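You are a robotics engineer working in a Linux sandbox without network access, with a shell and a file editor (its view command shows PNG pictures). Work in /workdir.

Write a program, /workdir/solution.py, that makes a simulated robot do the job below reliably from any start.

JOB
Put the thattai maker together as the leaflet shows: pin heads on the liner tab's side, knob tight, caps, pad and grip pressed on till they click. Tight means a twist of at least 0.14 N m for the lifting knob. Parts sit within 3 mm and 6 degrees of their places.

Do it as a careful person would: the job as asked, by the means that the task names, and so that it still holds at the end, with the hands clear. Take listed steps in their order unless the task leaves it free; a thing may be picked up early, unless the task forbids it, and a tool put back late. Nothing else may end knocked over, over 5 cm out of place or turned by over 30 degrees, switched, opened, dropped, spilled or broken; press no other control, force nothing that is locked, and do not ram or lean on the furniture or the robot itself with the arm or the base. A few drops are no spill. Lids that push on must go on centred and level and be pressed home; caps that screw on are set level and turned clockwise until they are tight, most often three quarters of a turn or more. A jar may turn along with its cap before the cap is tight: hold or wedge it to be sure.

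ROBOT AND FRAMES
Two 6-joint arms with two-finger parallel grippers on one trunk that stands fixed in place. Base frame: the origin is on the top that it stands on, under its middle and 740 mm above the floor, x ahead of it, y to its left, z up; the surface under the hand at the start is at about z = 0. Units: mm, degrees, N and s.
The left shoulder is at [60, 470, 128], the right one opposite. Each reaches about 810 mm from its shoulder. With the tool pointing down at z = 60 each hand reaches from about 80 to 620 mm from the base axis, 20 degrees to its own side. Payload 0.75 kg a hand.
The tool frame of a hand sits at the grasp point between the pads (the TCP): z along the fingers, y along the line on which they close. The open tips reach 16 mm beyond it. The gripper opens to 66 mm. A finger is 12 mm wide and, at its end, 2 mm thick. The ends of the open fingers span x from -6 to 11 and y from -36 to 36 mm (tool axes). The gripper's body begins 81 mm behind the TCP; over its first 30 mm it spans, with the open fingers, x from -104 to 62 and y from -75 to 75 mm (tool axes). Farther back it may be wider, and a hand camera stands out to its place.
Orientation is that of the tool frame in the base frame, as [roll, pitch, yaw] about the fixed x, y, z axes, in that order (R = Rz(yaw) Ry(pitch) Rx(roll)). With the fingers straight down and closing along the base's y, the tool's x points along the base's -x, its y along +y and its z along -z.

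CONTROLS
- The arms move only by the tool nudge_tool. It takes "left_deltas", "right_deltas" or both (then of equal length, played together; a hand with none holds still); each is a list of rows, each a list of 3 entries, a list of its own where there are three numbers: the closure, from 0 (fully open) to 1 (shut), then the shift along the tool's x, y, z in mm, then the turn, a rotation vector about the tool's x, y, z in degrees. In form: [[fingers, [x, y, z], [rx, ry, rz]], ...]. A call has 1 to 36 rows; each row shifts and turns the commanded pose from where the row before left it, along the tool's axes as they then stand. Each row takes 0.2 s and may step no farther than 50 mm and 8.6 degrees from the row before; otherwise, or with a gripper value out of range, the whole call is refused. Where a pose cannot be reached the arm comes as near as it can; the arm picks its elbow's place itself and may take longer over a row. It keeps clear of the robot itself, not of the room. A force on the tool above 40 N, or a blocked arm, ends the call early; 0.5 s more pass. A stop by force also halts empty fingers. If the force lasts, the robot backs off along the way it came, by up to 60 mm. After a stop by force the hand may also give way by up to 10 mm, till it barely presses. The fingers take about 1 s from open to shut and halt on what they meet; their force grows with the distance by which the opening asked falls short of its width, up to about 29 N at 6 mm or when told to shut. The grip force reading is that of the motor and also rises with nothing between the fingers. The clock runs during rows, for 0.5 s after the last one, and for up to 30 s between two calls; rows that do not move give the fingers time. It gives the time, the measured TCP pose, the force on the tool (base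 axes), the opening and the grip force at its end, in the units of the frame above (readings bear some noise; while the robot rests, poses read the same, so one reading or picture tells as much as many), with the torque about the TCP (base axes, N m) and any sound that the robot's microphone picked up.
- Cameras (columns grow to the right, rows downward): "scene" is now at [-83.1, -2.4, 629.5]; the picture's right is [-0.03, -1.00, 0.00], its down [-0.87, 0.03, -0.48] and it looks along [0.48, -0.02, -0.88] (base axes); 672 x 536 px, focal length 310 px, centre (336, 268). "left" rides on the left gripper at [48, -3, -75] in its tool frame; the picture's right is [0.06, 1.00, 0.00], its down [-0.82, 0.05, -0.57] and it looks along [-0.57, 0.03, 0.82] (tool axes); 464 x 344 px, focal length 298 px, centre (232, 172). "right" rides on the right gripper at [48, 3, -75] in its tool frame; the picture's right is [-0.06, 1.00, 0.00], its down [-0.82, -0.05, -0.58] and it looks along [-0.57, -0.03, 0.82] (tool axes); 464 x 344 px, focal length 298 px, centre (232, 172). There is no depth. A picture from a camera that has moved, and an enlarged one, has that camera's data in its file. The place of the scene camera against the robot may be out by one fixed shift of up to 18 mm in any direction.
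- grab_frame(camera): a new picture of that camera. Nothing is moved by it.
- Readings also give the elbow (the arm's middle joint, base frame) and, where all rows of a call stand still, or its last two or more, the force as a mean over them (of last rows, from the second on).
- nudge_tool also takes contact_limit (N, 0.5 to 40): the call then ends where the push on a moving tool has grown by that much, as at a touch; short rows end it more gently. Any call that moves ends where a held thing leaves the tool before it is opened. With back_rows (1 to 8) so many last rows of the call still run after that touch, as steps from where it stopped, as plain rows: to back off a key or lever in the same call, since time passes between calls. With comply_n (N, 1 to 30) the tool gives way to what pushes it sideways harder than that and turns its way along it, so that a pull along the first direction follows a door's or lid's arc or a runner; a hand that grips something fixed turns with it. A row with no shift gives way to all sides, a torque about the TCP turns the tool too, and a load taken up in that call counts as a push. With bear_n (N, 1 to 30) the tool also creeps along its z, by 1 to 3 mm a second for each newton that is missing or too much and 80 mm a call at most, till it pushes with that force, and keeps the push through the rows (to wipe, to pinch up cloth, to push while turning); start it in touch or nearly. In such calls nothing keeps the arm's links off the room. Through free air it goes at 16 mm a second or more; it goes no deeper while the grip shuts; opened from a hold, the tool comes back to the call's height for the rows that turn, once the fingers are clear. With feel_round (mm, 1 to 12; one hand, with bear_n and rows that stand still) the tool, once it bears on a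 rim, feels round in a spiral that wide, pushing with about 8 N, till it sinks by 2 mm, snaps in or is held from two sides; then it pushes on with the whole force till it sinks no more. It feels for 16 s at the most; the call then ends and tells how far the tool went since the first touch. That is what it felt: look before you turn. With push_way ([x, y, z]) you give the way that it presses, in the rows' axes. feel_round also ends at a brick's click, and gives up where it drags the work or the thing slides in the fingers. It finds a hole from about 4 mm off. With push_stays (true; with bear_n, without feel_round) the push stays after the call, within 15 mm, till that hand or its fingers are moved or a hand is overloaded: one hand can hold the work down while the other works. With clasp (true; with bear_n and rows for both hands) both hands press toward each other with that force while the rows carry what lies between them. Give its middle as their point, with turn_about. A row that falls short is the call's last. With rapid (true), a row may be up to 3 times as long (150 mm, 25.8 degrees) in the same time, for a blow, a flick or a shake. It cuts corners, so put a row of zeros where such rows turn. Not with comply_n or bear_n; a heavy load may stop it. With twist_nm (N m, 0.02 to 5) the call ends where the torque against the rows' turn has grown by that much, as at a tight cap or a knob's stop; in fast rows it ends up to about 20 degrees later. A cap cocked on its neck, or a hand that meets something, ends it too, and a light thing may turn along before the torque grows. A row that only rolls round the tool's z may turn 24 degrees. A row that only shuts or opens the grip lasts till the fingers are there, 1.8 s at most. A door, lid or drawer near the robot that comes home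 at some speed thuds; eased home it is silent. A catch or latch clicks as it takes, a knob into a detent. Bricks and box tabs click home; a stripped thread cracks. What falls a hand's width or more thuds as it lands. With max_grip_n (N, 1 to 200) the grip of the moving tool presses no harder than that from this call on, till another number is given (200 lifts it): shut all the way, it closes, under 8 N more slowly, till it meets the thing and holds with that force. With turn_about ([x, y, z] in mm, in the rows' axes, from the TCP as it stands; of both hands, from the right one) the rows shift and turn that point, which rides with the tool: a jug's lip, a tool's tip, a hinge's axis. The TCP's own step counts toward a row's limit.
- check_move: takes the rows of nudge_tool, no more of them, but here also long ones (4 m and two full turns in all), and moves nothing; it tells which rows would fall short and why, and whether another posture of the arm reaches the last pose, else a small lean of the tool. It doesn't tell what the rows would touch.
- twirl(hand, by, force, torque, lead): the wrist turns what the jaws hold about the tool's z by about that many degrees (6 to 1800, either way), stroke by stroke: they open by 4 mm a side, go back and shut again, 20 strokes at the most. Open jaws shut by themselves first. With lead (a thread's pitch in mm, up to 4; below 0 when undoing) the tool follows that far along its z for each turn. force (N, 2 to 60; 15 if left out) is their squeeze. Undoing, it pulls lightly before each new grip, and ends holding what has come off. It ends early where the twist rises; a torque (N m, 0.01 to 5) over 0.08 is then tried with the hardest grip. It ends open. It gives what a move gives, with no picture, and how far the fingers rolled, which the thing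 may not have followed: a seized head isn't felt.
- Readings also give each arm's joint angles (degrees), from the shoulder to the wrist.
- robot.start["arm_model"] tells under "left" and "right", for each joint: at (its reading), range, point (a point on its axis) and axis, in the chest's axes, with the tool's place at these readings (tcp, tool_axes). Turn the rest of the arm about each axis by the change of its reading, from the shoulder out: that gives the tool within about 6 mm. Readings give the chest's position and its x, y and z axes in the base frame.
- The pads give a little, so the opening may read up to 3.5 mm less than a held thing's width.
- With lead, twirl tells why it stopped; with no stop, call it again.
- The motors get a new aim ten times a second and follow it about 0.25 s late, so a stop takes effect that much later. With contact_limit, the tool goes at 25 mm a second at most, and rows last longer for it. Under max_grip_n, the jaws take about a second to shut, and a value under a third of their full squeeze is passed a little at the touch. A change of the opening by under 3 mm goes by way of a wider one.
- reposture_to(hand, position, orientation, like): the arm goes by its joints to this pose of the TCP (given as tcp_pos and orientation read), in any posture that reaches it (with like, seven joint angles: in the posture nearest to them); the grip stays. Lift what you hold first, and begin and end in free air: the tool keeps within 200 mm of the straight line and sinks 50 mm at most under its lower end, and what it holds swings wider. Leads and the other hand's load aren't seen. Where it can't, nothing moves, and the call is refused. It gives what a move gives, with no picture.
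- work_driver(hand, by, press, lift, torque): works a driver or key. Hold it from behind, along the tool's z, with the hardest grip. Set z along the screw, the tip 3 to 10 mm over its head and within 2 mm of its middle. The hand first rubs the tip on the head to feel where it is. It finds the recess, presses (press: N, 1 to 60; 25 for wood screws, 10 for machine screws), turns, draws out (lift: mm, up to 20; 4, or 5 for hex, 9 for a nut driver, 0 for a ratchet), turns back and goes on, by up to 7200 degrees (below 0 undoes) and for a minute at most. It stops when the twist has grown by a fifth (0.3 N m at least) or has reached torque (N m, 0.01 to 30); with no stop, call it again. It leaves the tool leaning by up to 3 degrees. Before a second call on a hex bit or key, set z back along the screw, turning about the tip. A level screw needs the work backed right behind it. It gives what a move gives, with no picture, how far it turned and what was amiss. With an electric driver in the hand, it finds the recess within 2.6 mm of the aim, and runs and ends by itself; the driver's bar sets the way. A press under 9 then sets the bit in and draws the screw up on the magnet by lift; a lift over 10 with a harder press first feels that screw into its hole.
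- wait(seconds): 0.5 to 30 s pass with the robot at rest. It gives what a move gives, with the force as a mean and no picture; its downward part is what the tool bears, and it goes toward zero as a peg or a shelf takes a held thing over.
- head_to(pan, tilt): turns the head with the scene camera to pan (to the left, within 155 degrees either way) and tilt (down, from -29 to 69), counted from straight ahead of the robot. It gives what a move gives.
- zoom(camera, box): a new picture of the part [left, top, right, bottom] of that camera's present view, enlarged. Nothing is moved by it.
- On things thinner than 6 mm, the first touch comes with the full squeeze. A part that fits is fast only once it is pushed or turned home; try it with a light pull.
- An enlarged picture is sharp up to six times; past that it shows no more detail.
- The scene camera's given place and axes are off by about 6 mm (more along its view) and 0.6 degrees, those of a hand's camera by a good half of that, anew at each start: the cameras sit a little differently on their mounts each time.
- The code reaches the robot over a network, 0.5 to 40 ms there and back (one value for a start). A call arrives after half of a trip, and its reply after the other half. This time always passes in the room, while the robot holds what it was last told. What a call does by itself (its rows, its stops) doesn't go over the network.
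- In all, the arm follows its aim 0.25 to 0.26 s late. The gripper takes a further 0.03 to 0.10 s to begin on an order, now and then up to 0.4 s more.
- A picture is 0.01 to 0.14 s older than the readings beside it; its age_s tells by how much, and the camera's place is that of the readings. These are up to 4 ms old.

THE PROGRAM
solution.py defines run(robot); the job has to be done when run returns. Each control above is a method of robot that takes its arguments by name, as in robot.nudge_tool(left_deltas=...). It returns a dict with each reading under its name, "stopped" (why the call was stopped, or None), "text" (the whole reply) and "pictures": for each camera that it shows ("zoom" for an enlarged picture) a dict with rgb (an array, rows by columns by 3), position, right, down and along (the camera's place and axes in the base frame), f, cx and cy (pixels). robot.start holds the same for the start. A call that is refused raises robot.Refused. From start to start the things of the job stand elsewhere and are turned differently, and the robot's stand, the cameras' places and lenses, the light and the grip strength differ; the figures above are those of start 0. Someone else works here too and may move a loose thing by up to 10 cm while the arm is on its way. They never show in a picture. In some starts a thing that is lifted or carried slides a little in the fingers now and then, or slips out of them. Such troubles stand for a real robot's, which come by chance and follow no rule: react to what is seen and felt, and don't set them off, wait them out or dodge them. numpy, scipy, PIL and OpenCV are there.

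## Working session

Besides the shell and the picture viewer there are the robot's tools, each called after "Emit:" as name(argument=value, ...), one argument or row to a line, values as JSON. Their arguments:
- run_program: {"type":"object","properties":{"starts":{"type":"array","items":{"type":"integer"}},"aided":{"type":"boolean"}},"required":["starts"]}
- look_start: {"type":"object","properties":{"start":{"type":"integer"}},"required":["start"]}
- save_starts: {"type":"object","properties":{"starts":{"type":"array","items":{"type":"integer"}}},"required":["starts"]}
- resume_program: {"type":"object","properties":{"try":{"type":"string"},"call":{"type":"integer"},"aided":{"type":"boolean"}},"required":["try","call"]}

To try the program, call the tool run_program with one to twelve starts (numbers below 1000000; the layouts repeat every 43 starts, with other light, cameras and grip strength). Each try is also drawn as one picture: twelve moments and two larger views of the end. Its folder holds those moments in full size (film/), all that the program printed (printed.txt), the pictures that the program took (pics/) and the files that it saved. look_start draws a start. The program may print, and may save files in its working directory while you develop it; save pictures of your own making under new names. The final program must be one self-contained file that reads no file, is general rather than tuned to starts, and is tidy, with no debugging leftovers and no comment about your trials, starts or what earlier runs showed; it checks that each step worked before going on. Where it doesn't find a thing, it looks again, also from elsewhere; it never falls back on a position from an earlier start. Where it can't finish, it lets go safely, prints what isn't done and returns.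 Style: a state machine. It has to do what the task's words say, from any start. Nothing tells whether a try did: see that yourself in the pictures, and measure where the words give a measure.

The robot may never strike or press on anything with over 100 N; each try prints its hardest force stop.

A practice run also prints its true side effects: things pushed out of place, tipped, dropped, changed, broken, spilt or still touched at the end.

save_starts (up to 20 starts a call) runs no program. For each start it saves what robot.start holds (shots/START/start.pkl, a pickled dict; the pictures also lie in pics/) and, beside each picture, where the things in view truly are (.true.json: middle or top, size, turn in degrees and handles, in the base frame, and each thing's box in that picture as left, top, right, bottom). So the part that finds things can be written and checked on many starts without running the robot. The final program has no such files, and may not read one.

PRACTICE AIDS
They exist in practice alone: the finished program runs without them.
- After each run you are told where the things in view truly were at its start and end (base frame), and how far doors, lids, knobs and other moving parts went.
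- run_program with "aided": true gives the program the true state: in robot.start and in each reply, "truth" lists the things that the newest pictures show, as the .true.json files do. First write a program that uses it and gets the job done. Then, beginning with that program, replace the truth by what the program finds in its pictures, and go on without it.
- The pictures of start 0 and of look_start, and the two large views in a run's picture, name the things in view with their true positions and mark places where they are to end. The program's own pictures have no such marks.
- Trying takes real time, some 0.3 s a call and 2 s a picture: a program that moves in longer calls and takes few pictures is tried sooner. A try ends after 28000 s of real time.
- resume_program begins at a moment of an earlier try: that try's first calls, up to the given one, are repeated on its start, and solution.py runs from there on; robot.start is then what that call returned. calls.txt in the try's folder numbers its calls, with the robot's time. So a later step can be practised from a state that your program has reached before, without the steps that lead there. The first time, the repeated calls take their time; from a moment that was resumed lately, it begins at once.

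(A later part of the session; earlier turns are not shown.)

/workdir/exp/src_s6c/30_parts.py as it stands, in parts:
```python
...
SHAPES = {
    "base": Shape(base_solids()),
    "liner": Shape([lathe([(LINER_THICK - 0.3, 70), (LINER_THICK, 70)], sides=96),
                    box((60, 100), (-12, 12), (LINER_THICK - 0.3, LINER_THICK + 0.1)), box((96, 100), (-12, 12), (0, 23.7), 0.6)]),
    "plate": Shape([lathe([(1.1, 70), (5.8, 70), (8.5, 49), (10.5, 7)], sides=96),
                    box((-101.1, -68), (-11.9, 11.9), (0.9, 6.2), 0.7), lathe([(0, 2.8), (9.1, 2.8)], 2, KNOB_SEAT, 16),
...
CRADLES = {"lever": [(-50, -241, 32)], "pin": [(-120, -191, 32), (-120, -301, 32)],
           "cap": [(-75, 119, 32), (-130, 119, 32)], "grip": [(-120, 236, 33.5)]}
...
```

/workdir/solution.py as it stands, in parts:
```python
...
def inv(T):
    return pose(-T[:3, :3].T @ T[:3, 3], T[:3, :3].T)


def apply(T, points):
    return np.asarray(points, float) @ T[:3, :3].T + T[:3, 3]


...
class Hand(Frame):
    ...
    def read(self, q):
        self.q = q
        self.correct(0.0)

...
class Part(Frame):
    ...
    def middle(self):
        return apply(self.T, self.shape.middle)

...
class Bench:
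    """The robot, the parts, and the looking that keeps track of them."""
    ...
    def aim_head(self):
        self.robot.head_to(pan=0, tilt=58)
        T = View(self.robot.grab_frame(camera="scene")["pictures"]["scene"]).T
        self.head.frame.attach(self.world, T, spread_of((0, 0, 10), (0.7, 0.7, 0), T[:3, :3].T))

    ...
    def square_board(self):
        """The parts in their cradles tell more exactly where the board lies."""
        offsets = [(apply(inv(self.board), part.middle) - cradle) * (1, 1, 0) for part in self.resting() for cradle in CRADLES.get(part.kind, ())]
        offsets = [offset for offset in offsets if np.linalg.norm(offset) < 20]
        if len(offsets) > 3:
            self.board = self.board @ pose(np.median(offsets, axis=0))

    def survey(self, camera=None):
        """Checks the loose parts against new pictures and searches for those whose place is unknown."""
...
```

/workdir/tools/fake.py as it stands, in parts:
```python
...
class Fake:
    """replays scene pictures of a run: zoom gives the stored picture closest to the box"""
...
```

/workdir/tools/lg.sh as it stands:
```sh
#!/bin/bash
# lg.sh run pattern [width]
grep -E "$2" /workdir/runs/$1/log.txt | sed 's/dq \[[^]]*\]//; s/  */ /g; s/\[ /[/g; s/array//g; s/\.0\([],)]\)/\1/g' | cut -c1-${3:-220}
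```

```bash
cd /workdir && cat src/60_bench.py
```

```text
# ---------------------------------------------------------------- seeing the bench

def ramp(value, low, high):
    return np.clip((value - low) / (high - low), 0, 1)


def colour_classes(rgb):
    """How much each pixel looks like each material, from 0 to 1."""
    hue, saturation, value = cv2.split(cv2.cvtColor(rgb.astype(np.float32) / 255, cv2.COLOR_RGB2HSV))

    def tint(middle, width, least):
        return ramp(np.abs(wrap(hue - middle)), width + 6, width) * ramp(saturation, least - 0.1, least) * ramp(value, 0.08, 0.14)

    return {"teal": tint(177, 22, 0.27), "blue": tint(224, 14, 0.45), "orange": tint(25, 7, 0.66), "red": tint(0, 9, 0.55),
            "brass": tint(47, 9, 0.62), "black": ramp(value, 0.42, 0.26) * ramp(saturation, 0.36, 0.22),
            "metal": ramp(saturation, 0.33, 0.18) * ramp(value, 0.16, 0.26)}


def colouring(view, kind, T):
    """The share of a part's outline in a picture that is filled with the colour of its kind."""
    outline = cv2.convexHull(np.rint(view.project(apply(T, SHAPES[kind].points))[0]).clip(-5000, 5000).astype(np.int32))
    inside = cv2.fillConvexPoly(np.zeros(view.rgb.shape[:2], np.uint8), outline, 1) > 0
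    return colour_classes(view.rgb[inside][None])[LOOKS[kind][0]].mean() if inside.any() else 0.0


class Plan:
    """The bench as seen from straight above, pieced together from pictures."""

    CELL, LEVEL = 2.0, 22.0
    POINTS = np.stack(np.meshgrid(np.arange(-20, 620, CELL), np.arange(-560, 580, CELL), LEVEL, indexing="ij"), -1)[:, :, 0]

    def __init__(self, views, screens):
        self.eye = views[0].T[:3, 3]
        rgb, self.open = np.zeros(self.POINTS.shape, np.uint8), np.zeros(self.POINTS.shape[:2], bool)
        for view in views:
            pixels, depth = view.project(self.POINTS)
            inside = view.contains(pixels) & (depth > 0)
            rgb[inside] = cv2.remap(cv2.GaussianBlur(view.rgb, (0, 0), 0.8), pixels.astype(np.float32), None, cv2.INTER_LINEAR)[inside]
            self.open |= inside
        self.classes = colour_classes(rgb)
        for shape, T, margin in screens:
            self.blank(shape, T, margin)

    def blank(self, shape, T, margin):
        self.open[self.open] = ~shape.hides(apply(inv(T), self.at_height(self.POINTS[self.open], 0)), apply(inv(T), self.eye), margin)

    def at_height(self, points, height):
        return self.eye + (points - self.eye) * (self.eye[2] - height) / (self.eye[2] - self.LEVEL)

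    def board(self):
        """The pose of the teal board, or None."""
        teal = cv2.morphologyEx((self.classes["teal"] * self.open > 0.5).astype(np.uint8), cv2.MORPH_OPEN, np.ones((3, 3)))
        _, labels, stats, _ = cv2.connectedComponentsWithStats(teal)
        felt = self.at_height(self.POINTS[(teal > 0) & (stats[labels, cv2.CC_STAT_AREA] > 400)], BOARD_TOP)
        if len(felt) < 5000:
            return None
        centre, _, angle = cv2.minAreaRect(felt[:, :2].astype(np.float32))
        return pose((*centre, 0), rot(EZ * ((angle + 45) % 90 - 45)))

    def spots(self, kind, count):
        """Where patches of a kind's colour and size lie, the likeliest first."""
        colour, length, width, _ = LOOKS[kind]
        image = (self.classes[colour] * self.open).astype(np.float32)
        steps = np.arange(-(length // 4) - 8, length // 4 + 9) * self.CELL
        x, y = np.meshgrid(steps, steps, indexing="ij")
        response = np.zeros_like(image)
        for angle in np.radians(np.arange(0, 180, 5)) if length > width else [0.0]:
            along, across = x * np.cos(angle) + y * np.sin(angle), y * np.cos(angle) - x * np.sin(angle)
            out = np.hypot(np.maximum(np.abs(along) - (length - width) / 2, 0), across) - width / 2
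            core, ring = out < -1, (out > 5) & (out < 13)
            response = np.maximum(response, cv2.filter2D(image, -1, core / core.sum() - 0.8 * ring / ring.sum(), borderType=cv2.BORDER_CONSTANT))
        found = []
        while len(found) < count and response.max() > 0.15:
            found.append(self.POINTS[np.unravel_index(response.argmax(), response.shape)])
            response[np.linalg.norm(self.POINTS - found[-1], axis=2) < 0.5 * length + 8] = 0
        return found


def scan(view, shape, poses, reach, screens):
    """Slides each pose over the bench to where its outline meets most edges; the best come first."""
    steps = np.linspace(-reach, reach, 17)
    shifts = np.stack(np.meshgrid(steps, steps, 0.0), -1).reshape(-1, 3)
    ranked = []
    for T in poses:
        points, directions, _ = visible_edges(view, [(shape, T)], screens)
        if len(points) > 8:
            pixels, normals, flow = image_motion(view, points, directions, T[:3, 3])
            bins = np.round(np.arctan2(normals[:, 1], normals[:, 0]) * 8 / np.pi).astype(int) % 8
            moved = np.clip(np.rint(pixels + (flow[:, :, :3] @ shifts.T).transpose(2, 0, 1)), 0, view.size - 1).astype(int)
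            merit = (view.edge_maps(3)[bins, moved[..., 1], moved[..., 0]] - 0.4).sum(1)
            ranked.append((merit.max(), shifted(T, shifts[merit.argmax()])))
    return [T for _, T in sorted(ranked, key=lambda entry: -entry[0])]


class Bench:
    """The robot, the parts, and the looking that keeps track of them."""

    KIT = {"base": "base", "liner": "liner", "plate": "plate", "lever": "lever", "grip": "grip", "low pin": "pin", "high pin": "pin",
           "low cap": "cap", "high cap": "cap", "pad": "pad", "knob": "knob"}
    SEEN, SURE = 0.42, 0.6

    def __init__(self, robot):
        self.robot, self.belief = robot, Belief()
        self.world = Frame(self.belief, None, np.eye(4), np.zeros((6, 6)))
        self.trunk = Frame(self.belief, self.world, np.eye(4), spread_of((10, 10, 2), (0.2, 0.2, 0.7)))
        self.left, self.right = self.arms = [Arm(robot, side, self.trunk) for side in ("left", "right")]
        self.head = Camera(robot, "scene", Frame(self.belief, self.world, np.eye(4), np.zeros((6, 6))))
        self.parts = {name: Part(self.belief, kind) for name, kind in self.KIT.items()}
        self.base, self.board, self.leaflet = self.parts["base"], None, None
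        self.decoys = []

    def other(self, arm):
        return self.right if arm is self.left else self.left

    def resting(self):
        return [part for part in self.parts.values() if part.known and not isinstance(part.parent, Hand)]

    def family(self, part):
        """A part and all that is mounted on it."""
        return [part] + [member for child in self.parts.values() if child.parent is part for member in self.family(child)]

    def disbelieve(self, part):
        """Gives up a part's place; where that has happened twice, the head's camera is no longer trusted."""
        self.decoys.append(part.middle)
        part.lose()

    def ground(self, point):
        """What lies under a part's middle; nothing comes to rest on the board's very edge."""
        return BOARD_TOP if (np.abs(apply(inv(self.board), point)[:2]) < (159, 374)).all() else 0.0

    def screens(self, camera, shown=()):
        """All that may hide the shown parts from a camera."""
        found = [(*part.body, 1.5 if isinstance(part.parent, Hand) else -0.1) for part in self.parts.values() if part.known and part not in shown]
        for arm in self.arms:
            bodies = arm.bodies()
            found += [(*body, 1.0) for body in bodies[:2]] if camera is arm.camera else [(*body, 2.0) for body in bodies]
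        return found + [(FIXTURES, self.trunk.T, 0.0)]

    def match(self, camera, view, parts, anchor, slack):
        """Fits parts that ride on one frame to a picture, within what the belief allows."""
        bodies, screens = [part.body for part in parts], self.screens(camera, parts)
        view.T = camera.frame.T
        points = visible_edges(view, bodies, screens, 8.0)[0]
        if len(points) < 6:
            return None, None
        pivot, extent = points.mean(0), 2 * points.std(0).max() + 2
        sight = pivot - view.T[:3, 3]
        H, spread = self.belief.between(anchor, camera.frame, pivot)
        blur = spread_of((slack, slack, slack + 0.25 * np.linalg.norm(sight) / extent), np.degrees(2 * slack / extent), axes_along(sight))
        return H, Fit(view, bodies, pivot, np.linalg.cholesky(spread + blur), screens)

    def observe(self, camera, view, parts, anchor, slack=0.12):
        """Corrects the belief by a good fit, and gives the fit. A part that fits badly is also sought farther off,
        but not one of the stacked discs from close by, where their rims look alike."""
        for arm in self.arms:
            arm.hand.age()
        view = view.coarse(parts[0].middle, DETAIL.get(parts[0].kind, np.inf)) if len(parts) == 1 else view
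        H, fit = self.match(camera, view, parts, anchor, slack)
        stays = anchor is self.world or (camera is not self.head and anchor.kind in DISCS and anchor in self.family(self.base))
        if fit and not stays and fit.count > 25 and (fit.score < self.SURE or np.linalg.norm(fit.amounts) > 4):
            doubt = anchor.doubt()
            anchor.loosen(doubt)
            wider = self.match(camera, view, parts, anchor, slack)[1]
            if wider.score > self.SEEN + 0.1 and wider.merit > fit.merit + 0.1:
                fit = wider
            else:
                anchor.loosen(-doubt)
        if fit and fit.score > self.SEEN:
            self.belief.absorb(H, fit)
        return fit

    def aim_head(self):
        self.robot.head_to(pan=0, tilt=58)
        T = View(self.robot.grab_frame(camera="scene")["pictures"]["scene"]).T
        self.head.frame.attach(self.world, T, spread_of((0, 0, 10), (0.7, 0.7, 0), T[:3, :3].T))

    def find_mount(self, arm):
        """Learns from the open fingers where the camera sits on its hand."""
        view = arm.camera.view()
        H, spread = self.belief.between(arm.hand, arm.camera.frame, arm.T[:3, 3])
        fit = Fit(view, arm.bodies(opening=FULL_OPENING)[:2], arm.T[:3, 3], np.linalg.cholesky(spread + spread_of(0.15, 0.1)))
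        if fit.score > self.SEEN:
            self.belief.absorb(H, fit)

    def rest_poses(self, kind, plan, spot):
        """The ways a kind of part may lie at a spot of the plan, and whether that is in its cradle."""
        shape = SHAPES[kind]
        for cradle in CRADLES.get(kind, ()):
            middle = plan.at_height(spot, cradle[2])
            if (np.abs(apply(inv(self.board), middle) - cradle)[:2] < (14, 10 + 0.2 * LOOKS[kind][1])).all():
                lying = np.eye(3) if kind == "lever" else rot(EX * 90)
                turns = [self.board[:3, :3] @ rot(EZ * yaw) @ lying for yaw in (0, 180)]
                yield [pose(middle - R @ shape.middle, R) for R in turns], True
        poses = []
        for tilt in LOOKS[kind][3]:
            count = 1 if kind in TURNED and tilt % 180 == 0 else int(np.clip(shape.radius * 1.3, 20, 72))
            for yaw in np.linspace(0, 360, count, endpoint=False):
                R = rot(EZ * yaw) @ rot(EY * tilt)
                lowest = 0.0 if kind in DISCS else (shape.points @ R[2]).min()
                centre = R @ (vec(0, 0, 17 if kind == "base" else 4) if kind in DISCS else shape.middle)
                rise = centre[2] - lowest
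                poses.append(pose(plan.at_height(spot, self.support(plan, spot, rise) + rise) - centre, R))
        yield poses, False

    def support(self, plan, spot, rise):
        """The height of what a thing seen at a spot lies on."""
        ground = self.ground(plan.at_height(spot, BOARD_TOP + rise))
        heights = np.arange(50, ground, -0.5)
        feet = np.array([plan.at_height(spot, height + rise) - EZ * rise for height in heights])
        discs = [part for part in self.resting() if part.kind in DISCS]
        return max([ground] + [h for part in discs for h in heights[part.shape.distance(apply(inv(part.T), feet)) < 0.3]])

    def likeness(self, part, view, plan, spot, screens):
        """(cost, part, fitted pose, rest poses, whether level) if a part fits what is seen at a spot."""
        shape = part.shape
        for poses, cradled in self.rest_poses(part.kind, plan, spot):
            trials = []
            ranked = scan(view, shape, poses, 16 if part.kind in STUBBY and not cradled else 8 + 0.1 * shape.radius, screens)
            for T in ranked[:7] + [U for U in ranked[7:] if abs(U[2, 2]) > 0.99] if part.kind in STUBBY else ranked[:3]:
                level = cradled or abs(T[2, 2]) > 0.99
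                for share in (1.0, 0.5):
                    middle = apply(T, shape.middle)
                    freedom = np.c_[leeway((2, 2, 8), 0, axes_along(middle - view.T[:3, 3])),
                                    leeway(0, (*[2.0 if level else 150 / shape.radius] * 2, 150 / shape.radius))]
                    fit = Fit(view, [(shape, T)], middle, freedom * share, screens, search=share == 1)
                    T = fit.motion @ T
                if fit.score > 0.55 and colouring(view, part.kind, T) > 0.15:
                    trials.append(((0.45 - fit.score) * fit.count * (1.35 if level else 1), part, T, poses, level))
            if trials:
                return cheapest(trials)
        return (np.inf,)

    def recognise(self, part, camera, plan, spots):
        """Looks closely at some spots; the part, or a like one that fits better, is known from then on at the best of them."""
        rivals = [other for other in self.parts.values() if other is part or (other.parent is None and {other.kind, part.kind} <= set(DISCS))]
        screens, sightings = self.screens(camera), []
        for spot in spots:
            view = camera.view(spot, part.shape.radius + 25)
            if view:
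                view = view.coarse(spot, DETAIL.get(part.kind, np.inf))
                sightings += [(*self.likeness(rival, view, plan, spot, screens), view) for rival in rivals]
        for _, part, T, poses, level, view in sorted((s for s in sightings if s[0] < np.inf), key=lambda s: s[0]):
            self.lay(part, T, view.T[:3, 3], poses, level)
            doubts = sum(np.linalg.norm(part.middle - place) < 8 for place in self.decoys) if camera is self.head else 0
            alike = sum(other.kind == part.kind and np.linalg.norm(part.middle - other.middle) < 10 for other in self.resting())
            if doubts < 2 and alike == 1 and clearance([part.body], [(FIXTURES, self.trunk.T)]) > -4:
                self.observe(camera, view, [part], part)
                return plan.blank(*part.body, 3.0)
            part.lose()

    def lay(self, part, T, eye, poses, level):
        """Puts a part as fitted onto its support: along the line of sight, and level if it nearly is."""
        like = min(poses, key=lambda U: np.linalg.norm(U[2, :3] - T[2, :3]) if part.kind not in TURNED else abs(U[2, 2] - T[2, 2]))
        middle, R = apply(T, part.shape.middle), T[:3, :3]
        up = R @ like[2, :3]
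        level = level and angle_between(up, EZ) < 2.5 + 100 / part.shape.radius
        if level:
            R = rot(unit(np.cross(up, EZ)) * angle_between(up, EZ)) @ R
        middle = eye + (middle - eye) * (apply(like, part.shape.middle)[2] - eye[2]) / (middle[2] - eye[2])
        part.put(self.world, pose(middle - R @ part.shape.middle, R), (8, 8, 0.2 if level else 4), (0.1, 0.1, 4) if level else 5)

    def find_furniture(self, plan):
        """The board, and the leaflet behind it; if the leaflet's card is not made out, all the room there is shunned."""
        self.board = plan.board()
        if self.board is None:
            raise Setback("the parts board is not in sight")
        view, trials = self.head.view(), []
        for x, y, yaw in itertools.product((195, 225), range(-60, 121, 45), (-3, 3)):
            T = self.board @ pose((x, y, 3), rot(EZ * yaw))
            fit = Fit(view, [(CARD, T)], T[:3, 3], leeway((20, 15, 4), (0.3, 1, 3)), self.screens(self.head))
            trials.append((-fit.score, fit.motion @ T))
        score, T = cheapest(trials)
        self.leaflet = (LEAFLET, T) if -score > 0.72 else (BACKGROUND, self.board)

    def square_board(self):
        """The parts in their cradles tell more exactly where the board lies."""
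        offsets = [(apply(inv(self.board), part.middle) - cradle) * (1, 1, 0) for part in self.resting() for cradle in CRADLES.get(part.kind, ())]
        offsets = [offset for offset in offsets if np.linalg.norm(offset) < 20]
        if len(offsets) > 3:
            self.board = self.board @ pose(np.median(offsets, axis=0))

    def survey(self, camera=None):
        """Checks the loose parts against new pictures and searches for those whose place is unknown."""
        camera = camera or self.head
        views = [camera.view(vec(280, y, 0), 290) for y in (-250, 250)] if camera is self.head else [camera.view()]
        for part in self.resting():
            if part.parent is self.world:
                fits = [self.observe(camera, view, self.family(part), part, 0.5) for view in views]
                fit = max((fit for fit in fits if fit), key=lambda fit: fit.count, default=None)
                if fit and fit.score < self.SEEN:
                    part.lose()
        plan = Plan(views, [(shape, T, 3.0) for shape, T, _ in self.screens(camera)])
        if self.board is None:
            self.find_furniture(plan)
        plan.blank(*self.leaflet, -8.0)
        for part in self.parts.values():
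            spots = plan.spots(part.kind, 4) if part.parent is None else []
            for some in [spots] if part.kind in STUBBY else [[spot] for spot in spots]:
                if part.parent is None:
                    self.recognise(part, camera, plan, some)
```

```bash
cd /workdir && cat exp/sv2.py && diff exp/src_s6b/60_bench.py src/60_bench.py | head -60; cat src/80_handling.py
```

```text
exec(open('/workdir/exp/hdr.py').read())
os.makedirs('/tmp/sv',exist_ok=True);os.chdir('/tmp/sv')
exec(compile(open('/workdir/solution.py').read(),'solution.py','exec'));exec(open('/workdir/tools/fake.py').read())
_l=Bench.likeness
def lk(s,part,view,plan,spot,screens):
    r=_l(s,part,view,plan,spot,screens)
    if part.kind in('knob','pad'): print('  ',part.kind,spot.round(),'pic',s.robot.last,round(float(r[0]),1),len(r)>1 and (round(angle_between(r[2][:3,2],EZ)),r[4]))
    return r
Bench.likeness=lk
for d in sys.argv[1:]:
    b=Bench(Fake('/workdir/runs/'+d,1,26));b.aim_head();b.survey()
    print(d,[n for n,p in b.parts.items() if not p.known],desc(b.parts['pad']),desc(b.parts['knob']))
130c130,131
<         return BOARD_TOP if (np.abs(apply(inv(self.board), point)[:2]) < (165, 380)).all() else 0.0
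---
>         """What lies under a part's middle; nothing comes to rest on the board's very edge."""
>         return BOARD_TOP if (np.abs(apply(inv(self.board), point)[:2]) < (159, 374)).all() else 0.0
228c229
<                 if fit.score > 0.55:
---
>                 if fit.score > 0.55 and colouring(view, part.kind, T) > 0.15:


# ---------------------------------------------------------------- picking up and letting go

class Grasp:
    """A pinch at a point of a part: the camera looks `forward`, the fingers point `down` and lean forward."""

    def __init__(self, point, forward, down, lean, depth, width, cost=0.0, across=TIP_X, spare=14):
        R = np.column_stack([-forward, np.cross(forward, down), down]) @ rot(EY * -lean)
        self.pinch = pose((across, 0, TIP_Z - depth))
        self.tool = pose(point, R) @ inv(self.pinch)
        self.width, self.gape, self.cost = width, width + spare, cost

    def moved(self, T):
        grasp = copy.copy(self)
        grasp.tool = T @ self.tool
        return grasp


# Turned parts: where along their axis they are pinched, and how wide they are there.
WAISTS = {"pin": (10, 18), "cap": (10, 18), "grip": (40, 22), "pad": (7.5, 22), "knob": (21, 28)}


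def waist_grasp(kind, lean, depth, cost=0.0, **options):
    """Lean 0 is square to the axis and looks toward the end that goes first; lean 90 is straight from behind."""
    height, width = WAISTS[kind]
    return Grasp(EZ * height, -EZ, EX, lean, depth, width, cost, **options)


def loose_grasps(kind):
    """Pinches round the waist from any side, deep or shallow; just above the axis of a part that has rolled against
    the board's edge; and across the ends of a short part."""
    grasps = [waist_grasp(kind, lean, depth, cost) for lean in np.arange(-180, 180, 7.5) for depth, cost in ((3.5, 0), (1.8, 1))]
    grasps += [waist_grasp(kind, lean, WAISTS[kind][1] / 2 - BOARD_TOP - 1.3, 1.5, spare=7) for lean in (0, 10, -10, 180, 170, -170)]
    middle = SHAPES[kind].middle
    return grasps + [Grasp(middle, EY * sense, EX, 0, 4, 2 * middle[2], 0.5) for sense in (1, -1) if middle[2] < 20 and kind != "pin"]


# The grasps with which each kind can be fitted, and those with which it can be laid down anew.
GRASPS = {
    "base": [Grasp(point, EY * sense, -EZ, lean, 6, 2 * FORK_HALF, cost + abs(lean) / 100)
             for point, cost in ((HIGH_HINGE - EZ * 4, 0), (LOW_HINGE - EZ * 2, 0.2)) for sense in (1, -1) for lean in (0, 20, -20)],
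    "liner": [Grasp((98, 0, 12), EY * sense, -EZ, lean, 7.5, 4, abs(lean) / 60) for sense in (1, -1) for lean in (0, 15, -15, 30)],
    "plate": [Grasp((0, 15, 16), EY * sense, -EZ, lean * sense, 4, 9.5, abs(lean - 20) / 100 + 0.4 * (1 - sense))
              for sense in (1, -1) for lean in (20, 30, 10, 0, -15)],
    "lever": [Grasp((0, 60, 0), -EY * sense, -EZ, lean, 4.5, 14, abs(lean) / 60 + 0.3 * (1 - sense))
              for sense in (1, -1) for lean in (0, 15, -15, -25)],
    "pin": [waist_grasp("pin", lean, 6, abs(lean - 25) / 80) for lean in (25, 35, 12, 0, -12)],
    "cap": [waist_grasp("cap", lean, 6, abs(lean - 38) / 40) for lean in (38, 45, 30, 22)],
    "grip": [waist_grasp("grip", lean, 7, abs(lean) / 60) for lean in (0, 12, -12, -22)],
    "pad": [waist_grasp("pad", 90 + tilt, 4, abs(tilt) / 60) for tilt in (0, 12, -12, 24, -24)],
    "knob": [waist_grasp("knob", 90, 7, across=0)],
}
ANY_GRASPS = dict(GRASPS, **{kind: loose_grasps(kind) for kind in TURNED})
LIFT = EZ * 45


def likenesses(kind, T):
    """The poses in which a part looks the same as in this one."""
    if kind not in TURNED:
        return [T]
    return [pose(T[:3, 3], axes_along(T[:3, 2]) @ rot(EZ * spin)) for spin in range(0, 360, 15)]


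def spun(seat, tool, wanted):
    """The seat of a turned part, spun so that the tool that holds it has nearly the wanted axes."""
    M = tool[:3, :3] @ wanted.T @ seat[:3, :3]
    return seat @ pose(rotation=rot(EZ * heading((M[0, 0] + M[1, 1], M[0, 1] - M[1, 0]))))


class Handler(Mover):
    def __init__(self, robot):
        super().__init__(robot)
        self.misses = []

    def ill_luck(self, tool):
        """A cost for a tool pose like those at which the fingers have failed."""
        return sum(np.exp(-(distance / 25) ** 2 - (angle / 20) ** 2) for distance, angle in (gap(tool, T) for T in self.misses))

    def easiest(self, arm, part, grasp, T, leave=LIFT):
        """Cost and pose of that likeness of a part's pose at which a hand comes and leaves most easily."""
        rated = []
        for U in likenesses(part.kind, T):
            tool = U @ grasp.tool
            if tool[2, 2] < -0.5:
                strain = self.strain(arm, tool) + self.strain(arm, shifted(tool, leave))
                rated.append((strain + 1.5 * tool[2, 1] ** 2 + self.ill_luck(tool), U))
        best, family = (np.inf, None), self.family(part)
        measures = (lambda tool: 0.5 * self.crowding(tool, grasp.gape, family), lambda tool: self.cramp(arm, tool, grasp.gape))
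        for cost, U in sorted(rated, key=lambda entry: entry[0]):
            for measure, share in itertools.product(measures, (0.0, 0.5, 1.0)):
                if cost < best[0]:
                    cost += measure(shifted(U @ grasp.tool, leave * share))
            if cost < best[0]:
                best = cost, U
        return best

    def holds(self, part, grasps, leave=LIFT):
        """The (cost, arm, grasp) with which a part can be taken as it lies."""
        for arm, grasp in itertools.product(self.arms, grasps):
            cost, U = self.easiest(arm, part, grasp, part.T, leave)
            if U is not None:
                yield cost + grasp.cost, arm, grasp.moved(inv(part.T) @ U)

    def confirm(self, arm, part):
        """Looks through the hand's camera; a part that is not where it was is given up as moved."""
        fit, = self.look(arm.camera, parts=[part], bearings=True)
        view = arm.camera.view(part.middle, part.shape.radius + 22) if part.kind in TURNED else None
        if view:
            fit = self.observe(arm.camera, view, [part], part) or fit
            if part.parent is self.world:
                self.reconsider(arm.camera, view.coarse(part.middle, DETAIL.get(part.kind, np.inf)), part)
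        if fit is None or fit.score < self.SEEN or (view and colouring(view, part.kind, part.T) < 0.08):
            self.disbelieve(part)
            raise Setback(f"the {part.kind} is not where it was")

    def peer_at(self, part):
        """Looks at a part from close by, with whichever hand's camera gets there most easily."""
        stations = []
        for arm, facing in itertools.product(self.arms, range(0, 360, 30)):
            R = hand_axes(facing)
            T = pose(part.middle - R @ apply(arm.camera.frame.local, EZ * 200), R)
            stations.append((self.strain(arm, T) + self.crowding(T, FULL_OPENING, ()) + self.near_body(T) + self.ill_luck(T), arm, T))
        if cheapest(stations):
            _, arm, T = cheapest(stations)
            self.misses.append(T)
            self.park(self.other(arm))
            self.travel(arm, T)
            arm.jaws(FULL_OPENING)
            self.confirm(arm, part)

    def reconsider(self, camera, view, part):
        """From afar, a part may have been taken to lie on the board where it lies beside it, or the reverse;
        and a stubby one end for end, or to lie where it stands."""
        view.T, over = camera.frame.T, pose(2 * part.shape.middle, rot(EX * 180))
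        standing, lowest = pose((*part.middle[:2], self.ground(part.middle))), apply(part.T, part.shape.points)[:, 2].min()
        sight, levels = part.middle - view.T[:3, 3], {self.ground(part.middle + 20 * way) for way in (EX, EY, -EX, -EY)}
        guesses = [shifted(part.T, sight * (level - lowest) / sight[2]) for level in levels if 7 < abs(level - lowest) < 20 and len(levels) > 1]
        trials = []
        for T in [part.T] + guesses + [part.T @ over, standing, standing @ over] * (part.kind in STUBBY):
            fit = Fit(view, [(part.shape, T)], part.middle, leeway(2.5, 1.5), self.screens(camera, [part]))
            other_way = angle_between(T[:3, 2], part.T[:3, 2]) > 12 or abs(apply(fit.motion @ T, part.shape.middle)[2] - part.middle[2]) > 8
            trials.append((0.05 * other_way - fit.merit, other_way and fit.score > self.SURE, fit.motion @ T))
        _, other_way, T = cheapest(trials) or (0, False, None)
        if other_way:
            part.put(self.world, T, 1.5, 2)
            raise Misjudged(f"the {part.kind} lies otherwise than it seemed")

    def pinch(self, arm, part, grasp, leave=LIFT):
        """Comes down on a part by sight and shuts the fingers on it."""
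        arm.jaws(grasp.gape if self.near_body(part.T @ grasp.tool) else FULL_OPENING)
        self.travel(arm, shifted(part.T @ grasp.tool, leave))
        part.loosen(part.own_spread((0.7, 0.7, 0.2), (0, 0, 0.5), pose(part.middle)))
        self.confirm(arm, part)
        arm.closure = 1 - grasp.gape / FULL_OPENING
        arm.settle(shifted(part.T @ grasp.tool, leave / 2), 2.5)
        self.confirm(arm, part)
        arm.settle(shifted(part.T @ grasp.tool, unit(leave) * 4), 1.5, 5.0)
        arm.move(part.T @ grasp.tool, step=2.0, free=False)
        arm.jaws(0)
        arm.grasp = grasp

    def pick(self, arm, part, grasp, leave=LIFT):
        """The shut fingers centre a part and square it to themselves."""
        self.misses.append(part.T @ grasp.tool)
        self.pinch(arm, part, grasp, leave)
        offset = (inv(arm.T) @ part.T @ grasp.tool)[:3, 3] * (1, 0, 1)
        part.put(arm.hand, arm.T @ pose(offset) @ inv(grasp.tool), (1, 0.3, 1), (2, 3, 1.5), arm.T @ grasp.pinch)
        arm.load = part
        self.check_hold(arm)
        self.misses.pop()

    def lift(self, arm):
        arm.weight = WEIGHTS.get(arm.load.kind, 0.0)
        arm.unsettle(0.01 * arm.weight)
        arm.move(shifted(arm.T, LIFT), step=6.0)
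        self.check_hold(arm)

    def check_hold(self, arm):
        part = arm.load
        if part and not max(1.2, arm.grasp.width - 3.8) < arm.width < arm.grasp.width + 3:
            arm.load, arm.weight = None, 0.0
            part.lose()
            raise Setback(f"the {arm.side} hand does not hold the {part.kind}")

    def jostle(self, arm, share=1.0):
        """The held part may have given a little in the fingers."""
        arm.load.loosen(arm.load.own_spread((1.5, 0.2, 1.5), (2, 4, 1), arm.T @ arm.grasp.pinch) * share ** 2)

    def let_go(self, arm, parent, push=-EZ):
        """Eases off to a light push, so that nothing springs, and opens the fingers."""
        arm.weight = 0.0
        play({arm: arm.leaning(push)})
        if arm.load:
            arm.load.put(parent, arm.load.T, 1.0, 1.5)
            arm.load = None
        arm.jaws(arm.width + 6)
        arm.jaws(max(arm.grasp.gape, arm.width))

    def tool_for(self, arm, goal):
        """The tool pose that gives the held part a pose; a turned part keeps its spin."""
        tool = inv(arm.load.local)
        return (spun(goal, tool, arm.T[:3, :3]) if arm.load.kind in TURNED else goal) @ tool

    def watch(self, worker, focus, last):
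        """Brings the idle hand's camera to where it sees the held part from the side, clear of the worker's way."""
        arm, part = self.other(worker), worker.load
        m, ahead = arm.kinematics.mirror, worker.bodies(worker.joints_along([last])[0])
        screens = [(*body, 2.0) for body in worker.bodies()] + [(*other.body, 0.0) for other in self.resting()]
        lens, rated = arm.camera.lens, []
        for facing, lean, distance in itertools.product((90, 65, 115, 40, 140), (35, 22), (210, 260)):
            R = hand_axes(m * facing, lean)
            T = pose(focus - R @ apply(arm.camera.frame.local, EZ * distance), R)
            if self.strain(arm, T) < 0.5:
                lens.T = T @ arm.camera.frame.local
                points = visible_edges(lens, [part.body], screens, 300 / distance)[0]
                near = (np.linalg.norm(points - focus, axis=1) < 60).sum()
                rated.append((near * (1 - abs(facing - 90) / 250) * (1 + lean / 200) * (1 - distance / 1000), T))
        for _, T in sorted(rated, key=lambda entry: -entry[0]):
            q = arm.hand.readings_for(T)
            if self.room(arm, q, FULL_OPENING) > 12 and clearance(arm.bodies(q, FULL_OPENING), ahead + worker.bodies()) > 22:
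                arm.jaws(FULL_OPENING)
                path = self.route(arm, T)
                if path:
                    return arm.follow(path)
        return False
```

```bash
cd /workdir && ls runs/039_start348 | head -20; cat tools/fake.py; tools/lg.sh 039_start348 'SURVEY|LAYOUT' 400 | head -20; ls runs | grep -E '^0(29|32|34|35|39)' | tr '\n' ' '
```

```text
calls.txt
film
film.png
log.txt
moves.pkl
pics
printed.txt
solution.py
views.pkl
import json
class Fake:
    """replays scene pictures of a run: zoom gives the stored picture closest to the box"""
    Refused=Exception
    def __init__(s,d,lo=1,hi=10**6):
        s.P=[]
        def load(f):
            j=json.load(open(f));j['rgb']=np.array(Image.open(f[:-4]+'png').convert('RGB'));j['n']=int(f.split('/')[-1].split('_')[0]);return j
        s.start=pickle.load(open('/workdir/shots/22/start.pkl','rb'))
        for c in('scene','left','right'): s.start['pictures'][c]=load(f'{d}/pics/000_{c}.json')
        for side,m in(('right',1),('left',-1)):
            s.start[side+'_tcp_pos']=[330,-15-435*m,250];s.start[side+'_orientation']=Rotation.from_matrix(hand_axes(20*m)).as_euler('xyz',degrees=True)
        for f in sorted(glob.glob(d+'/pics/*.json')):
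            if 'true' in f: continue
            n=int(f.split('/')[-1].split('_')[0])
            if lo<=n<=hi and json.load(open(f))['position'][2]>550: s.P.append(load(f))
        s.f=s.start['pictures']['scene']['f']
    def head_to(s,**k): pass
    def grab_frame(s,camera): return dict(pictures=dict(scene=s.P[0]))
    def zoom(s,camera,box):
        def b(p): k=s.f/p['f'];return np.array([336-p['cx']*k,268-p['cy']*k,336+(672-p['cx'])*k,268+(536-p['cy'])*k])
        p=min(s.P,key=lambda p:np.abs(b(p)-box).sum());s.last=p['n']
        return dict(pictures=dict(zoom=p))
[25 17s] SURVEY missing [] leaflet True [563. 17. 13.] base [367.4 -11.7 49. ] yaw -91.9 tilt 0.0 pad [130.9 220.4 7. ] tilt 0 hd -5 knob [140. 329.9 14. ] tilt 0 hd -115 22s
[65 146s] SURVEY missing [] leaflet True [563. 17. 13.] base [328.7 -13.8 49. ] yaw -88.7 tilt 0.0 pad [131. 220.6 7. ] tilt 0 hd -16 knob [140. 330.1 14. ] tilt 0 hd -124 2s
[91 198s] SURVEY missing [] leaflet True [563. 17. 13.] base [314.5 -19.5 49. ] yaw -87.6 tilt 0.0 pad [131.1 220.6 7. ] tilt 0 hd -6 knob [140.2 330.1 14. ] tilt 0 hd -129 2s
[378 549s] LAYOUT 18 8 0.0 0s
[608 1005s] LAYOUT 0 24 None 0s
[608 1005s] LAYOUT 0 0 None 0s
[608 1005s] LAYOUT 0 24 None 0s
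[608 1005s] LAYOUT 0 0 None 0s
[617 1020s] LAYOUT 0 24 None 0s
[617 1020s] LAYOUT 0 0 None 0s
[617 1020s] LAYOUT 0 24 None 0s
[617 1020s] LAYOUT 0 0 None 0s
[625 1031s] LAYOUT 0 24 None 0s
[625 1031s] LAYOUT 0 0 None 0s
[625 1031s] LAYOUT 0 24 None 0s
[625 1031s] LAYOUT 0 0 None 0s
[633 1038s] LAYOUT 0 24 None 0s
[633 1038s] LAYOUT 0 0 None 0s
[633 1038s] LAYOUT 0 24 None 0s
[633 1038s] LAYOUT 0 0 None 0s
029_start235 029_start236 029_start239 029_start241 029_start243 029_start245 029_start246 029_start247 029_start249 029_start251 029_start255 029_start257 032_start235 032_start278 032_start280 032_start289 032_start295 032_start297 034_start235 034_start278 035_start301 035_start304 035_start306 035_start309 035_start312 035_start314 035_start318 035_start320 035_start325 035_start326 035_start329 035_start337 039_start345 039_start346 039_start348 039_start350 039_start351 039_start353 039_start354 039_start356 039_start358 039_start359 039_start360 039_start362 
```

```bash
cd /workdir && cat src/85_staging.py
```

```text
# ---------------------------------------------------------------- laying things out

class Stager(Handler):
    """Lays parts down anew and slides the base to where both arms reach all round it."""

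    BASE_YAW, BASE_SITE, SITE_PLAY = -90.0, vec(275, 15, 0), vec(50, 65)

    def free_spots(self, part, avoid=()):
        """A few places on the board with room for a part and for the fingers."""
        taken = self.obstacles([part]) + [(STANDS, self.board)] + list(avoid)
        needed = LOOKS[part.kind][1] / 2
        spots = apply(self.board, [(x, y, BOARD_TOP) for x in range(-120, 121, 20) for y in range(-340, 341, 20) if abs(x) < 160 - needed])
        points = np.vstack([apply(T, shape.skeleton) for shape, T in taken])
        points = points[points[:, 2] < 120]
        free = np.linalg.norm(spots[:, None, :2] - points[:, :2], axis=2).min(1) - needed
        for shape, T in taken:
            free[shape.distance(apply(inv(T), spots)) < 12] = 0
        merit = np.minimum(free, 55) - 0.1 * np.abs(np.abs(spots[:, 1]) - 150) - 0.1 * np.abs(spots[:, 0] - 300)
        chosen = []
        for k in np.argsort(-merit):
            if len(chosen) < 8 and free[k] > 18 and all(np.linalg.norm(spots[k] - spot) > 70 for _, spot in chosen):
                chosen.append((max(0, 1 - free[k] / 50), spots[k]))
        return chosen

    def layouts(self, part, tilt, avoid=()):
        """The (cost, pose) in which a part may be laid down at a tilt."""
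        for cost, spot in self.free_spots(part, avoid):
            for yaw in [0] if part.kind in TURNED and tilt % 180 == 0 else range(0, 360, 45):
                R = rot(EZ * yaw) @ rot(EY * tilt)
                yield cost, pose(spot - R @ part.shape.middle * (1, 1, 0) - EZ * (part.shape.points @ R[2]).min(), R)

    def best_layout(self, part, holds, layouts):
        """The cheapest (cost, arm, grasp, pose) that joins one of the holds with one of the layouts, or None."""
        best = (np.inf,)
        for (before, arm, grasp), (after, T) in sorted(itertools.product(holds, layouts), key=lambda pair: pair[0][0] + pair[1][0]):
            if before + after < best[0]:
                cost, U = self.easiest(arm, part, grasp, T)
                best = cheapest([best, (before + cost + after, arm, grasp, U)]) or best
        return cheapest([best])

    def lay_down(self, arm, T):
        part = arm.load
        self.travel(arm, shifted(T @ arm.grasp.tool, LIFT * 0.7))
        self.check_hold(arm)
        self.jostle(arm)
        self.look(arm.camera, bearings=True)
        for camera in (arm.camera, self.head):
            self.look(camera, part.middle, part.shape.radius + 22, [part])
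        arm.settle(shifted(self.tool_for(arm, T), EZ * 8), 2.0, 5.0)
        arm.move(shifted(self.tool_for(arm, T), -EZ * 0.7), step=1.5, free=False)
        self.let_go(arm, self.world)
        arm.move(shifted(arm.T, LIFT), step=6.0)
        self.confirm(arm, part)

    def relay(self, part, layouts, limit=np.inf):
        """Moves a loose part to the best of some layouts; tells whether any could be reached at a cost within the limit."""
        choice = self.best_layout(part, list(self.holds(part, ANY_GRASPS[part.kind])), layouts)
        if choice is None or choice[0] > limit:
            return False
        _, arm, grasp, T = choice
        self.park(self.other(arm))
        self.pick(arm, part, grasp)
        self.lift(arm)
        self.lay_down(arm, T)
        return True

    def put_aside(self, arm):
        """Lays down what a hand holds, in whatever way it can."""
        part = arm.load
        for tilt in LOOKS[part.kind][3]:
            choice = self.best_layout(part, [(0.0, arm, arm.grasp)], list(self.layouts(part, tilt)))
            if choice:
                return self.lay_down(arm, choice[3])
        raise Setback(f"there is no place to lay the {part.kind} down")

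    def site_cost(self, T):
        """Below 1 where the arms reach round the base, the grip has room before the leaflet and the knob leaves the caps free."""
        off, on_board = np.abs(apply(inv(self.trunk.T), T[:3, 3]) - self.BASE_SITE)[:2] / self.SITE_PLAY, inv(self.board) @ T
        from_caps = np.linalg.norm((apply(on_board, LOW_HINGE - KNUCKLE + KNOB_SEAT) - CRADLES["cap"])[:, :2], axis=1).min()
        return max(*off, abs(wrap(heading(T[:3, 0]) - self.BASE_YAW)) / 12, (on_board[0, 3] + 20) / 55, (80 - from_caps) / 35)

    def base_way(self, site, turn):
        """Poses of the base as it slides to a site and then turns there."""
        T = self.base.T
        slide = line(T, shifted(T, (site - T[:3, 3]) * (1, 1, 0)), 8.0)
        angles = np.linspace(0, turn, int(abs(turn) / 4) + 2)[1:]
        return slide + [pose(slide[-1][:3, 3], rot(EZ * angle) @ T[:3, :3]) for angle in angles]

    def best_site(self, turn):
        fixed = [part.body for part in self.resting() if part.parent is self.world and part.kind not in ("base", "pad", "knob")]
        fixed += [(STANDS, self.board), (FIXTURES, self.trunk.T)]
        sites = apply(self.board, [(x, y, BOARD_TOP) for x in range(-60, 31, 10) for y in range(-60, 61, 10)])
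        best = (np.inf, None)
        for cost, k in sorted((self.site_cost(pose(site, rot(EZ * self.BASE_YAW))), k) for k, site in enumerate(sites)):
            if cost < best[0]:
                swept = [(self.base.shape, T) for T in self.base_way(sites[k], turn)[::-4]]
                best = cheapest([best, (cost + 1 - clearance(swept, fixed) / 25, sites[k])])
        return best[1]

    def best_stroke(self, site, turn):
        """The (cost, arm, grasp, way) that takes the base farthest toward its site in one hold, or None."""
        strokes, family = [], self.family(self.base)
        ways = [self.base_way(site, angle) for angle in (turn, turn - np.sign(turn) * 360) if abs(angle) < 230]
        for (cost, arm, grasp), way in itertools.product(self.holds(self.base, GRASPS["base"]), ways):
            costs = []
            for T in way:
                tool = T @ grasp.tool
                costs.append(self.strain(arm, tool) + self.strain(arm, shifted(tool, LIFT)) + self.crowding(tool, grasp.gape, family))
                if costs[-1] > max(1.2, costs[0]) or costs[-1] == np.inf:
                    costs.pop()
                    break
            if len(costs) >= min(3, len(way)):
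                left_over = len(way) - len(costs)
                strokes.append((cost + max(costs) + 0.15 * left_over + 2 * bool(left_over), arm, grasp, way[:len(costs)]))
        return cheapest(strokes)

    def slide_base(self):
        """One stroke; a small part in its way is first laid aside."""
        turn = wrap(self.BASE_YAW - heading(self.base.T[:3, 0]))
        stroke = self.best_stroke(self.best_site(turn), turn)
        if stroke is None:
            raise Setback("no hand can take hold of the base")
        _, arm, grasp, way = stroke
        swept = [(self.base.shape, T) for T in way[::-2]]
        for part in (self.parts["pad"], self.parts["knob"]):
            if part.parent is self.world and clearance(swept, [part.body]) < min(15, clearance([self.base.body], [part.body]) - 1):
                if any(self.relay(part, list(self.layouts(part, tilt, swept))) for tilt in (0, 90, 180)):
                    return
        self.park(self.other(arm))
        self.pick(arm, self.base, grasp)
        held = inv(self.base.local)
        arm.follow(arm.joints_along([T @ held for T in way]), free=False)
        self.check_hold(arm)
        self.let_go(arm, self.world)
        T = self.base.T
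        self.base.put(self.world, pose((*T[:2, 3], BOARD_TOP), rot(EZ * heading(T[:3, 0]))), (4, 4, 0.2), (0.1, 0.1, 3))
        arm.move(shifted(arm.T, LIFT), step=6.0)
        self.confirm(arm, self.base)
```

```bash
cd /workdir && cat > exp/sv3.py <<'E'
exec(open('/workdir/exp/hdr.py').read())
os.makedirs('/tmp/sv',exist_ok=True);os.chdir('/tmp/sv')
exec(compile(open('/workdir/solution.py').read(),'solution.py','exec'));exec(open('/workdir/tools/fake.py').read())
_c=colouring; rec=[]
def colouring(view,kind,T):
    v=_c(view,kind,T); rec.append((kind,apply(T,SHAPES[kind].middle),v)); return v
for d in sys.argv[1:]:
    rec.clear()
    b=Bench(Fake('/workdir/runs/'+d,1,26));b.aim_head();b.survey();b.square_board()
    out=[]
    for n,p in b.parts.items():
        if not p.known: out.append(n+':MISSING');continue
        c=[v for k,m,v in rec if k==p.kind and np.linalg.norm(m-p.middle)<15]
        s=f'{n[:6]}:{max(c):.2f}' if c else n+':-'
        if p.kind in CRADLES:
            o=min(np.linalg.norm((apply(inv(b.board),p.middle)-k)[:2]) for k in CRADLES[p.kind])
            if o>12: s+=f'(OFF {p.middle.round()})'
        out.append(s)
    print(d[4:],' '.join(out),'| lever',[round(float(v),2) for k,m,v in rec if k=='lever'])
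E
python3 exp/sv3.py 039_start348 039_start353 039_start346 & python3 exp/sv3.py 039_start354 039_start359 039_start345; wait; grep -n "LOOKS" -A6 src/30_parts.py | head -30
```

```text
start354 base:0.83 liner:0.91 plate:0.87 lever:0.78(OFF [532.  43.  11.]) grip:0.95 low pi:0.57 high p:0.52 low ca:0.91 high c:0.90 pad:0.89 knob:0.89 | lever [0.77, 0.78, 0.78]
start359 base:0.87 liner:0.95 plate:0.86 lever:0.72(OFF [551. 241.  13.]) grip:0.95 low pi:0.61 high p:0.64 low ca:0.90 high c:0.90 pad:0.95 knob:0.77 | lever [0.71, 0.7, 0.72]
start345 base:0.86 liner:0.90 plate:0.84 lever:0.71 grip:0.94 low pi:0.58 high p:0.56 low ca:0.90 high c:0.88 pad:0.93 knob:0.72 | lever [0.71]
start348 base:0.85 liner:0.91 plate:0.85 lever:0.68(OFF [571. 135.  10.]) grip:0.94 low pi:0.61 high p:0.60 low ca:0.90 high c:0.89 pad:0.90 knob:0.93 | lever [0.66, 0.66, 0.68]
start353 base:0.82 liner:0.89 plate:0.85 lever:0.73(OFF [566.  98.  10.]) grip:0.94 low pi:0.63 high p:0.63 low ca:0.93 high c:0.90 pad:0.93 knob:0.93 | lever [0.73, 0.74, 0.72]
start346 base:0.87 liner:0.91 plate:0.86 lever:0.68 grip:0.94 low pi:0.59 high p:0.61 low ca:0.90 high c:0.90 pad:0.91 knob:0.86 | lever [0.68]
73:LOOKS = {"base": ("metal", 160, 160, [0]), "liner": ("metal", 140, 140, [0]), "plate": ("metal", 140, 140, [0]),
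74-         "lever": ("metal", 180, 16, [0, 90]), "pin": ("brass", 70, 11, [84, 180]), "cap": ("orange", 21, 21, [0, 90, 180]),
75-         "grip": ("red", 74, 24, [90]), "pad": ("blue", 25, 25, [0, 45, 90, 135, 180]), "knob": ("black", 30, 30, [0, 70, 90, 180])}
76-
77:STANDS = Shape([box(x + vec(-12, 12), y + vec(-0.4, 0.4) * LOOKS[kind][1], (BOARD_TOP, z))
78-                for kind, cradles in CRADLES.items() for x, y, z in cradles])
79-
80-# The robot: hand in tool axes, limbs along z from their joints, feet and camera pole in the base frame.
81-TIP_Z, TIP_X, FULL_OPENING = 15.5, 4.0, 66.0
82-FINGER = np.array([(x, y, TIP_Z) for x in (-1, 9) for y in (0, 1.5)] + [(x, y, -55.5) for x in (-26.5, 23) for y in (7.1, 34)])
83-FINGERS = [Shape([FINGER * (1, side, 1)]) for side in (1, -1)]
```

```bash
cd /workdir && diff -r exp/src_s6b src | grep -v '^[<>] *"""' | cut -c1-200 | head -120; sed -n 60,72p src/30_parts.py
```

```text
diff -r exp/src_s6b/30_parts.py src/30_parts.py
69c69
< LEAFLET = Shape([np.array([(x, y, z) for x, z in ((-14, 0), (145, 275), (200, 0), (200, 275)) for y in (-218, 218)], float)])
---
> LEAFLET = Shape([np.array([(x, y, z) for x, z in ((-4, 0), (145, 275), (200, 0), (200, 275)) for y in (-218, 218)], float)])
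diff -r exp/src_s6b/50_arm.py src/50_arm.py
165c165
<     def follow(self, path, free=True, **options):
---
>     def follow(self, path, free=True):
173c173
<         arrived = play({self: [self.command_for(q, sense) for q, sense in stages]}, **options)
---
>         arrived = play({self: [self.command_for(q, sense) for q, sense in stages]})
185,190c185,187
<     def move(self, *targets, step=10.0, free=True, **options):
<         poses = [self.T]
<         for target in targets:
<             poses += line(poses[-1], target, step)
<         return self.follow(self.joints_along(poses[1:]), free, **options)
---
>     def move(self, target, step=10.0, free=True):
>         return self.follow(self.joints_along(line(self.T, target, step)), free)
diff -r exp/src_s6b/60_bench.py src/60_bench.py
130c130,131
<         return BOARD_TOP if (np.abs(apply(inv(self.board), point)[:2]) < (165, 380)).all() else 0.0
---
>         return BOARD_TOP if (np.abs(apply(inv(self.board), point)[:2]) < (159, 374)).all() else 0.0
228c229
<                 if fit.score > 0.55:
---
>                 if fit.score > 0.55 and colouring(view, part.kind, T) > 0.15:
diff -r exp/src_s6b/80_handling.py src/80_handling.py
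8c8
<     def __init__(self, point, forward, down, lean, depth, width, cost=0.0, across=TIP_X):
---
>     def __init__(self, point, forward, down, lean, depth, width, cost=0.0, across=TIP_X, spare=14):
12c12
<         self.width, self.gape, self.cost = width, width + 14, cost
---
>         self.width, self.gape, self.cost = width, width + spare, cost
24c24
< def waist_grasp(kind, lean, depth, cost=0.0, across=TIP_X):
---
> def waist_grasp(kind, lean, depth, cost=0.0, **options):
27c27
<     return Grasp(EZ * height, -EZ, EX, lean, depth, width, cost, across)
---
>     return Grasp(EZ * height, -EZ, EX, lean, depth, width, cost, **options)
31c31,32
---
>     the board's edge; and across the ends of a short part."""
32a34
>     grasps += [waist_grasp(kind, lean, WAISTS[kind][1] / 2 - BOARD_TOP - 1.3, 1.5, spare=7) for lean in (0, 10, -10, 180, 170, -170)]
109c111
<             if part.parent is self.world and part.kind in STUBBY:
---
>             if part.parent is self.world:
111c113
<         if fit is None or fit.score < self.SEEN:
---
>         if fit is None or fit.score < self.SEEN or (view and colouring(view, part.kind, part.T) < 0.08):
114a117,131
>     def peer_at(self, part):
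>         stations = []
>         for arm, facing in itertools.product(self.arms, range(0, 360, 30)):
>             R = hand_axes(facing)
>             T = pose(part.middle - R @ apply(arm.camera.frame.local, EZ * 200), R)
>             stations.append((self.strain(arm, T) + self.crowding(T, FULL_OPENING, ()) + self.near_body(T) + self.ill_luck(T), arm, T))
>         if cheapest(stations):
>             _, arm, T = cheapest(stations)
>             self.misses.append(T)
>             self.park(self.other(arm))
>             self.travel(arm, T)
>             arm.jaws(FULL_OPENING)
>             self.confirm(arm, part)
> 
116c133,134
---
>         and a stubby one end for end, or to lie where it stands."""
118,121c136,142
<         standing, trials = pose((*part.middle[:2], self.ground(part.middle))), []
<         for T in (part.T, part.T @ over, standing, standing @ over):
<             fit = Fit(view, [(part.shape, T)], part.middle, leeway(4, 1.5), self.screens(camera, [part]))
<             other_way = angle_between(T[:3, 2], part.T[:3, 2]) > 12
---
>         standing, lowest = pose((*part.middle[:2], self.ground(part.middle))), apply(part.T, part.shape.points)[:, 2].min()
>         sight, levels = part.middle - view.T[:3, 3], {self.ground(part.middle + 20 * way) for way in (EX, EY, -EX, -EY)}
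>         guesses = [shifted(part.T, sight * (level - lowest) / sight[2]) for level in levels if 7 < abs(level - lowest) < 20 and len(levels) > 1]
>         trials = []
>         for T in [part.T] + guesses + [part.T @ over, standing, standing @ over] * (part.kind in STUBBY):
>             fit = Fit(view, [(part.shape, T)], part.middle, leeway(2.5, 1.5), self.screens(camera, [part]))
>             other_way = angle_between(T[:3, 2], part.T[:3, 2]) > 12 or abs(apply(fit.motion @ T, part.shape.middle)[2] - part.middle[2]) > 8
diff -r exp/src_s6b/90_job.py src/90_job.py
266,267c266,267
<                 self.disbelieve(part)
<                 raise Setback(f"no hand can take the {part.kind} as it lies")
---
>                 self.peer_at(part)
>                 raise Misjudged(f"no hand can take the {part.kind} as it lies")
CRADLES = {"lever": [(-50, -241, 32)], "pin": [(-120, -191, 32), (-120, -301, 32)],
           "cap": [(-75, 119, 32), (-130, 119, 32)], "grip": [(-120, 236, 33.5)]}

BOARD = Shape([box((-165, 165), (-380, 380), (-30, BOARD_TOP))])
TABLE = Shape([box((-300, 900), (-900, 900), (-200, 0))])

# The leaflet leans behind the board: its card and the room that it takes, from the middle of its lower edge,
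# and all the room that it may take, in the board's frame.
CARD = Shape([np.array([(x, y, z) for x, z in ((0, 7), (150, 264), (1, 6.4), (151, 263.4)) for y in (-210, 210)], float)])
LEAFLET = Shape([np.array([(x, y, z) for x, z in ((-4, 0), (145, 275), (200, 0), (200, 275)) for y in (-218, 218)], float)])
BACKGROUND = Shape([np.array([(x, y, z) for x, z in ((175, 0), (330, 275), (450, 0), (450, 275)) for y in (-280, 340)], float)])

# Colour class, length and width from above, and the tilts (degrees) at which each kind may come to rest.
```

```bash
cd /workdir && python3 tools/show.py 039_start348 2 3 8 9 -c 2 -s 0.8 >/dev/null 2>&1; ls runs/039_start348/pics | head -40 | tr '\n' ' '
```

```text
000_left.json 000_left.png 000_right.json 000_right.png 000_scene.json 000_scene.png 006_scene.json 006_scene.png 007_zoom.json 007_zoom.png 008_zoom.json 008_zoom.png 009_scene.json 009_scene.png 010_zoom.json 010_zoom.png 011_zoom.json 011_zoom.png 012_zoom.json 012_zoom.png 014_zoom.json 014_zoom.png 015_zoom.json 015_zoom.png 016_zoom.json 016_zoom.png 018_zoom.json 018_zoom.png 019_zoom.json 019_zoom.png 020_zoom.json 020_zoom.png 021_zoom.json 021_zoom.png 022_zoom.json 022_zoom.png 023_zoom.json 023_zoom.png 024_zoom.json 024_zoom.png 
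```

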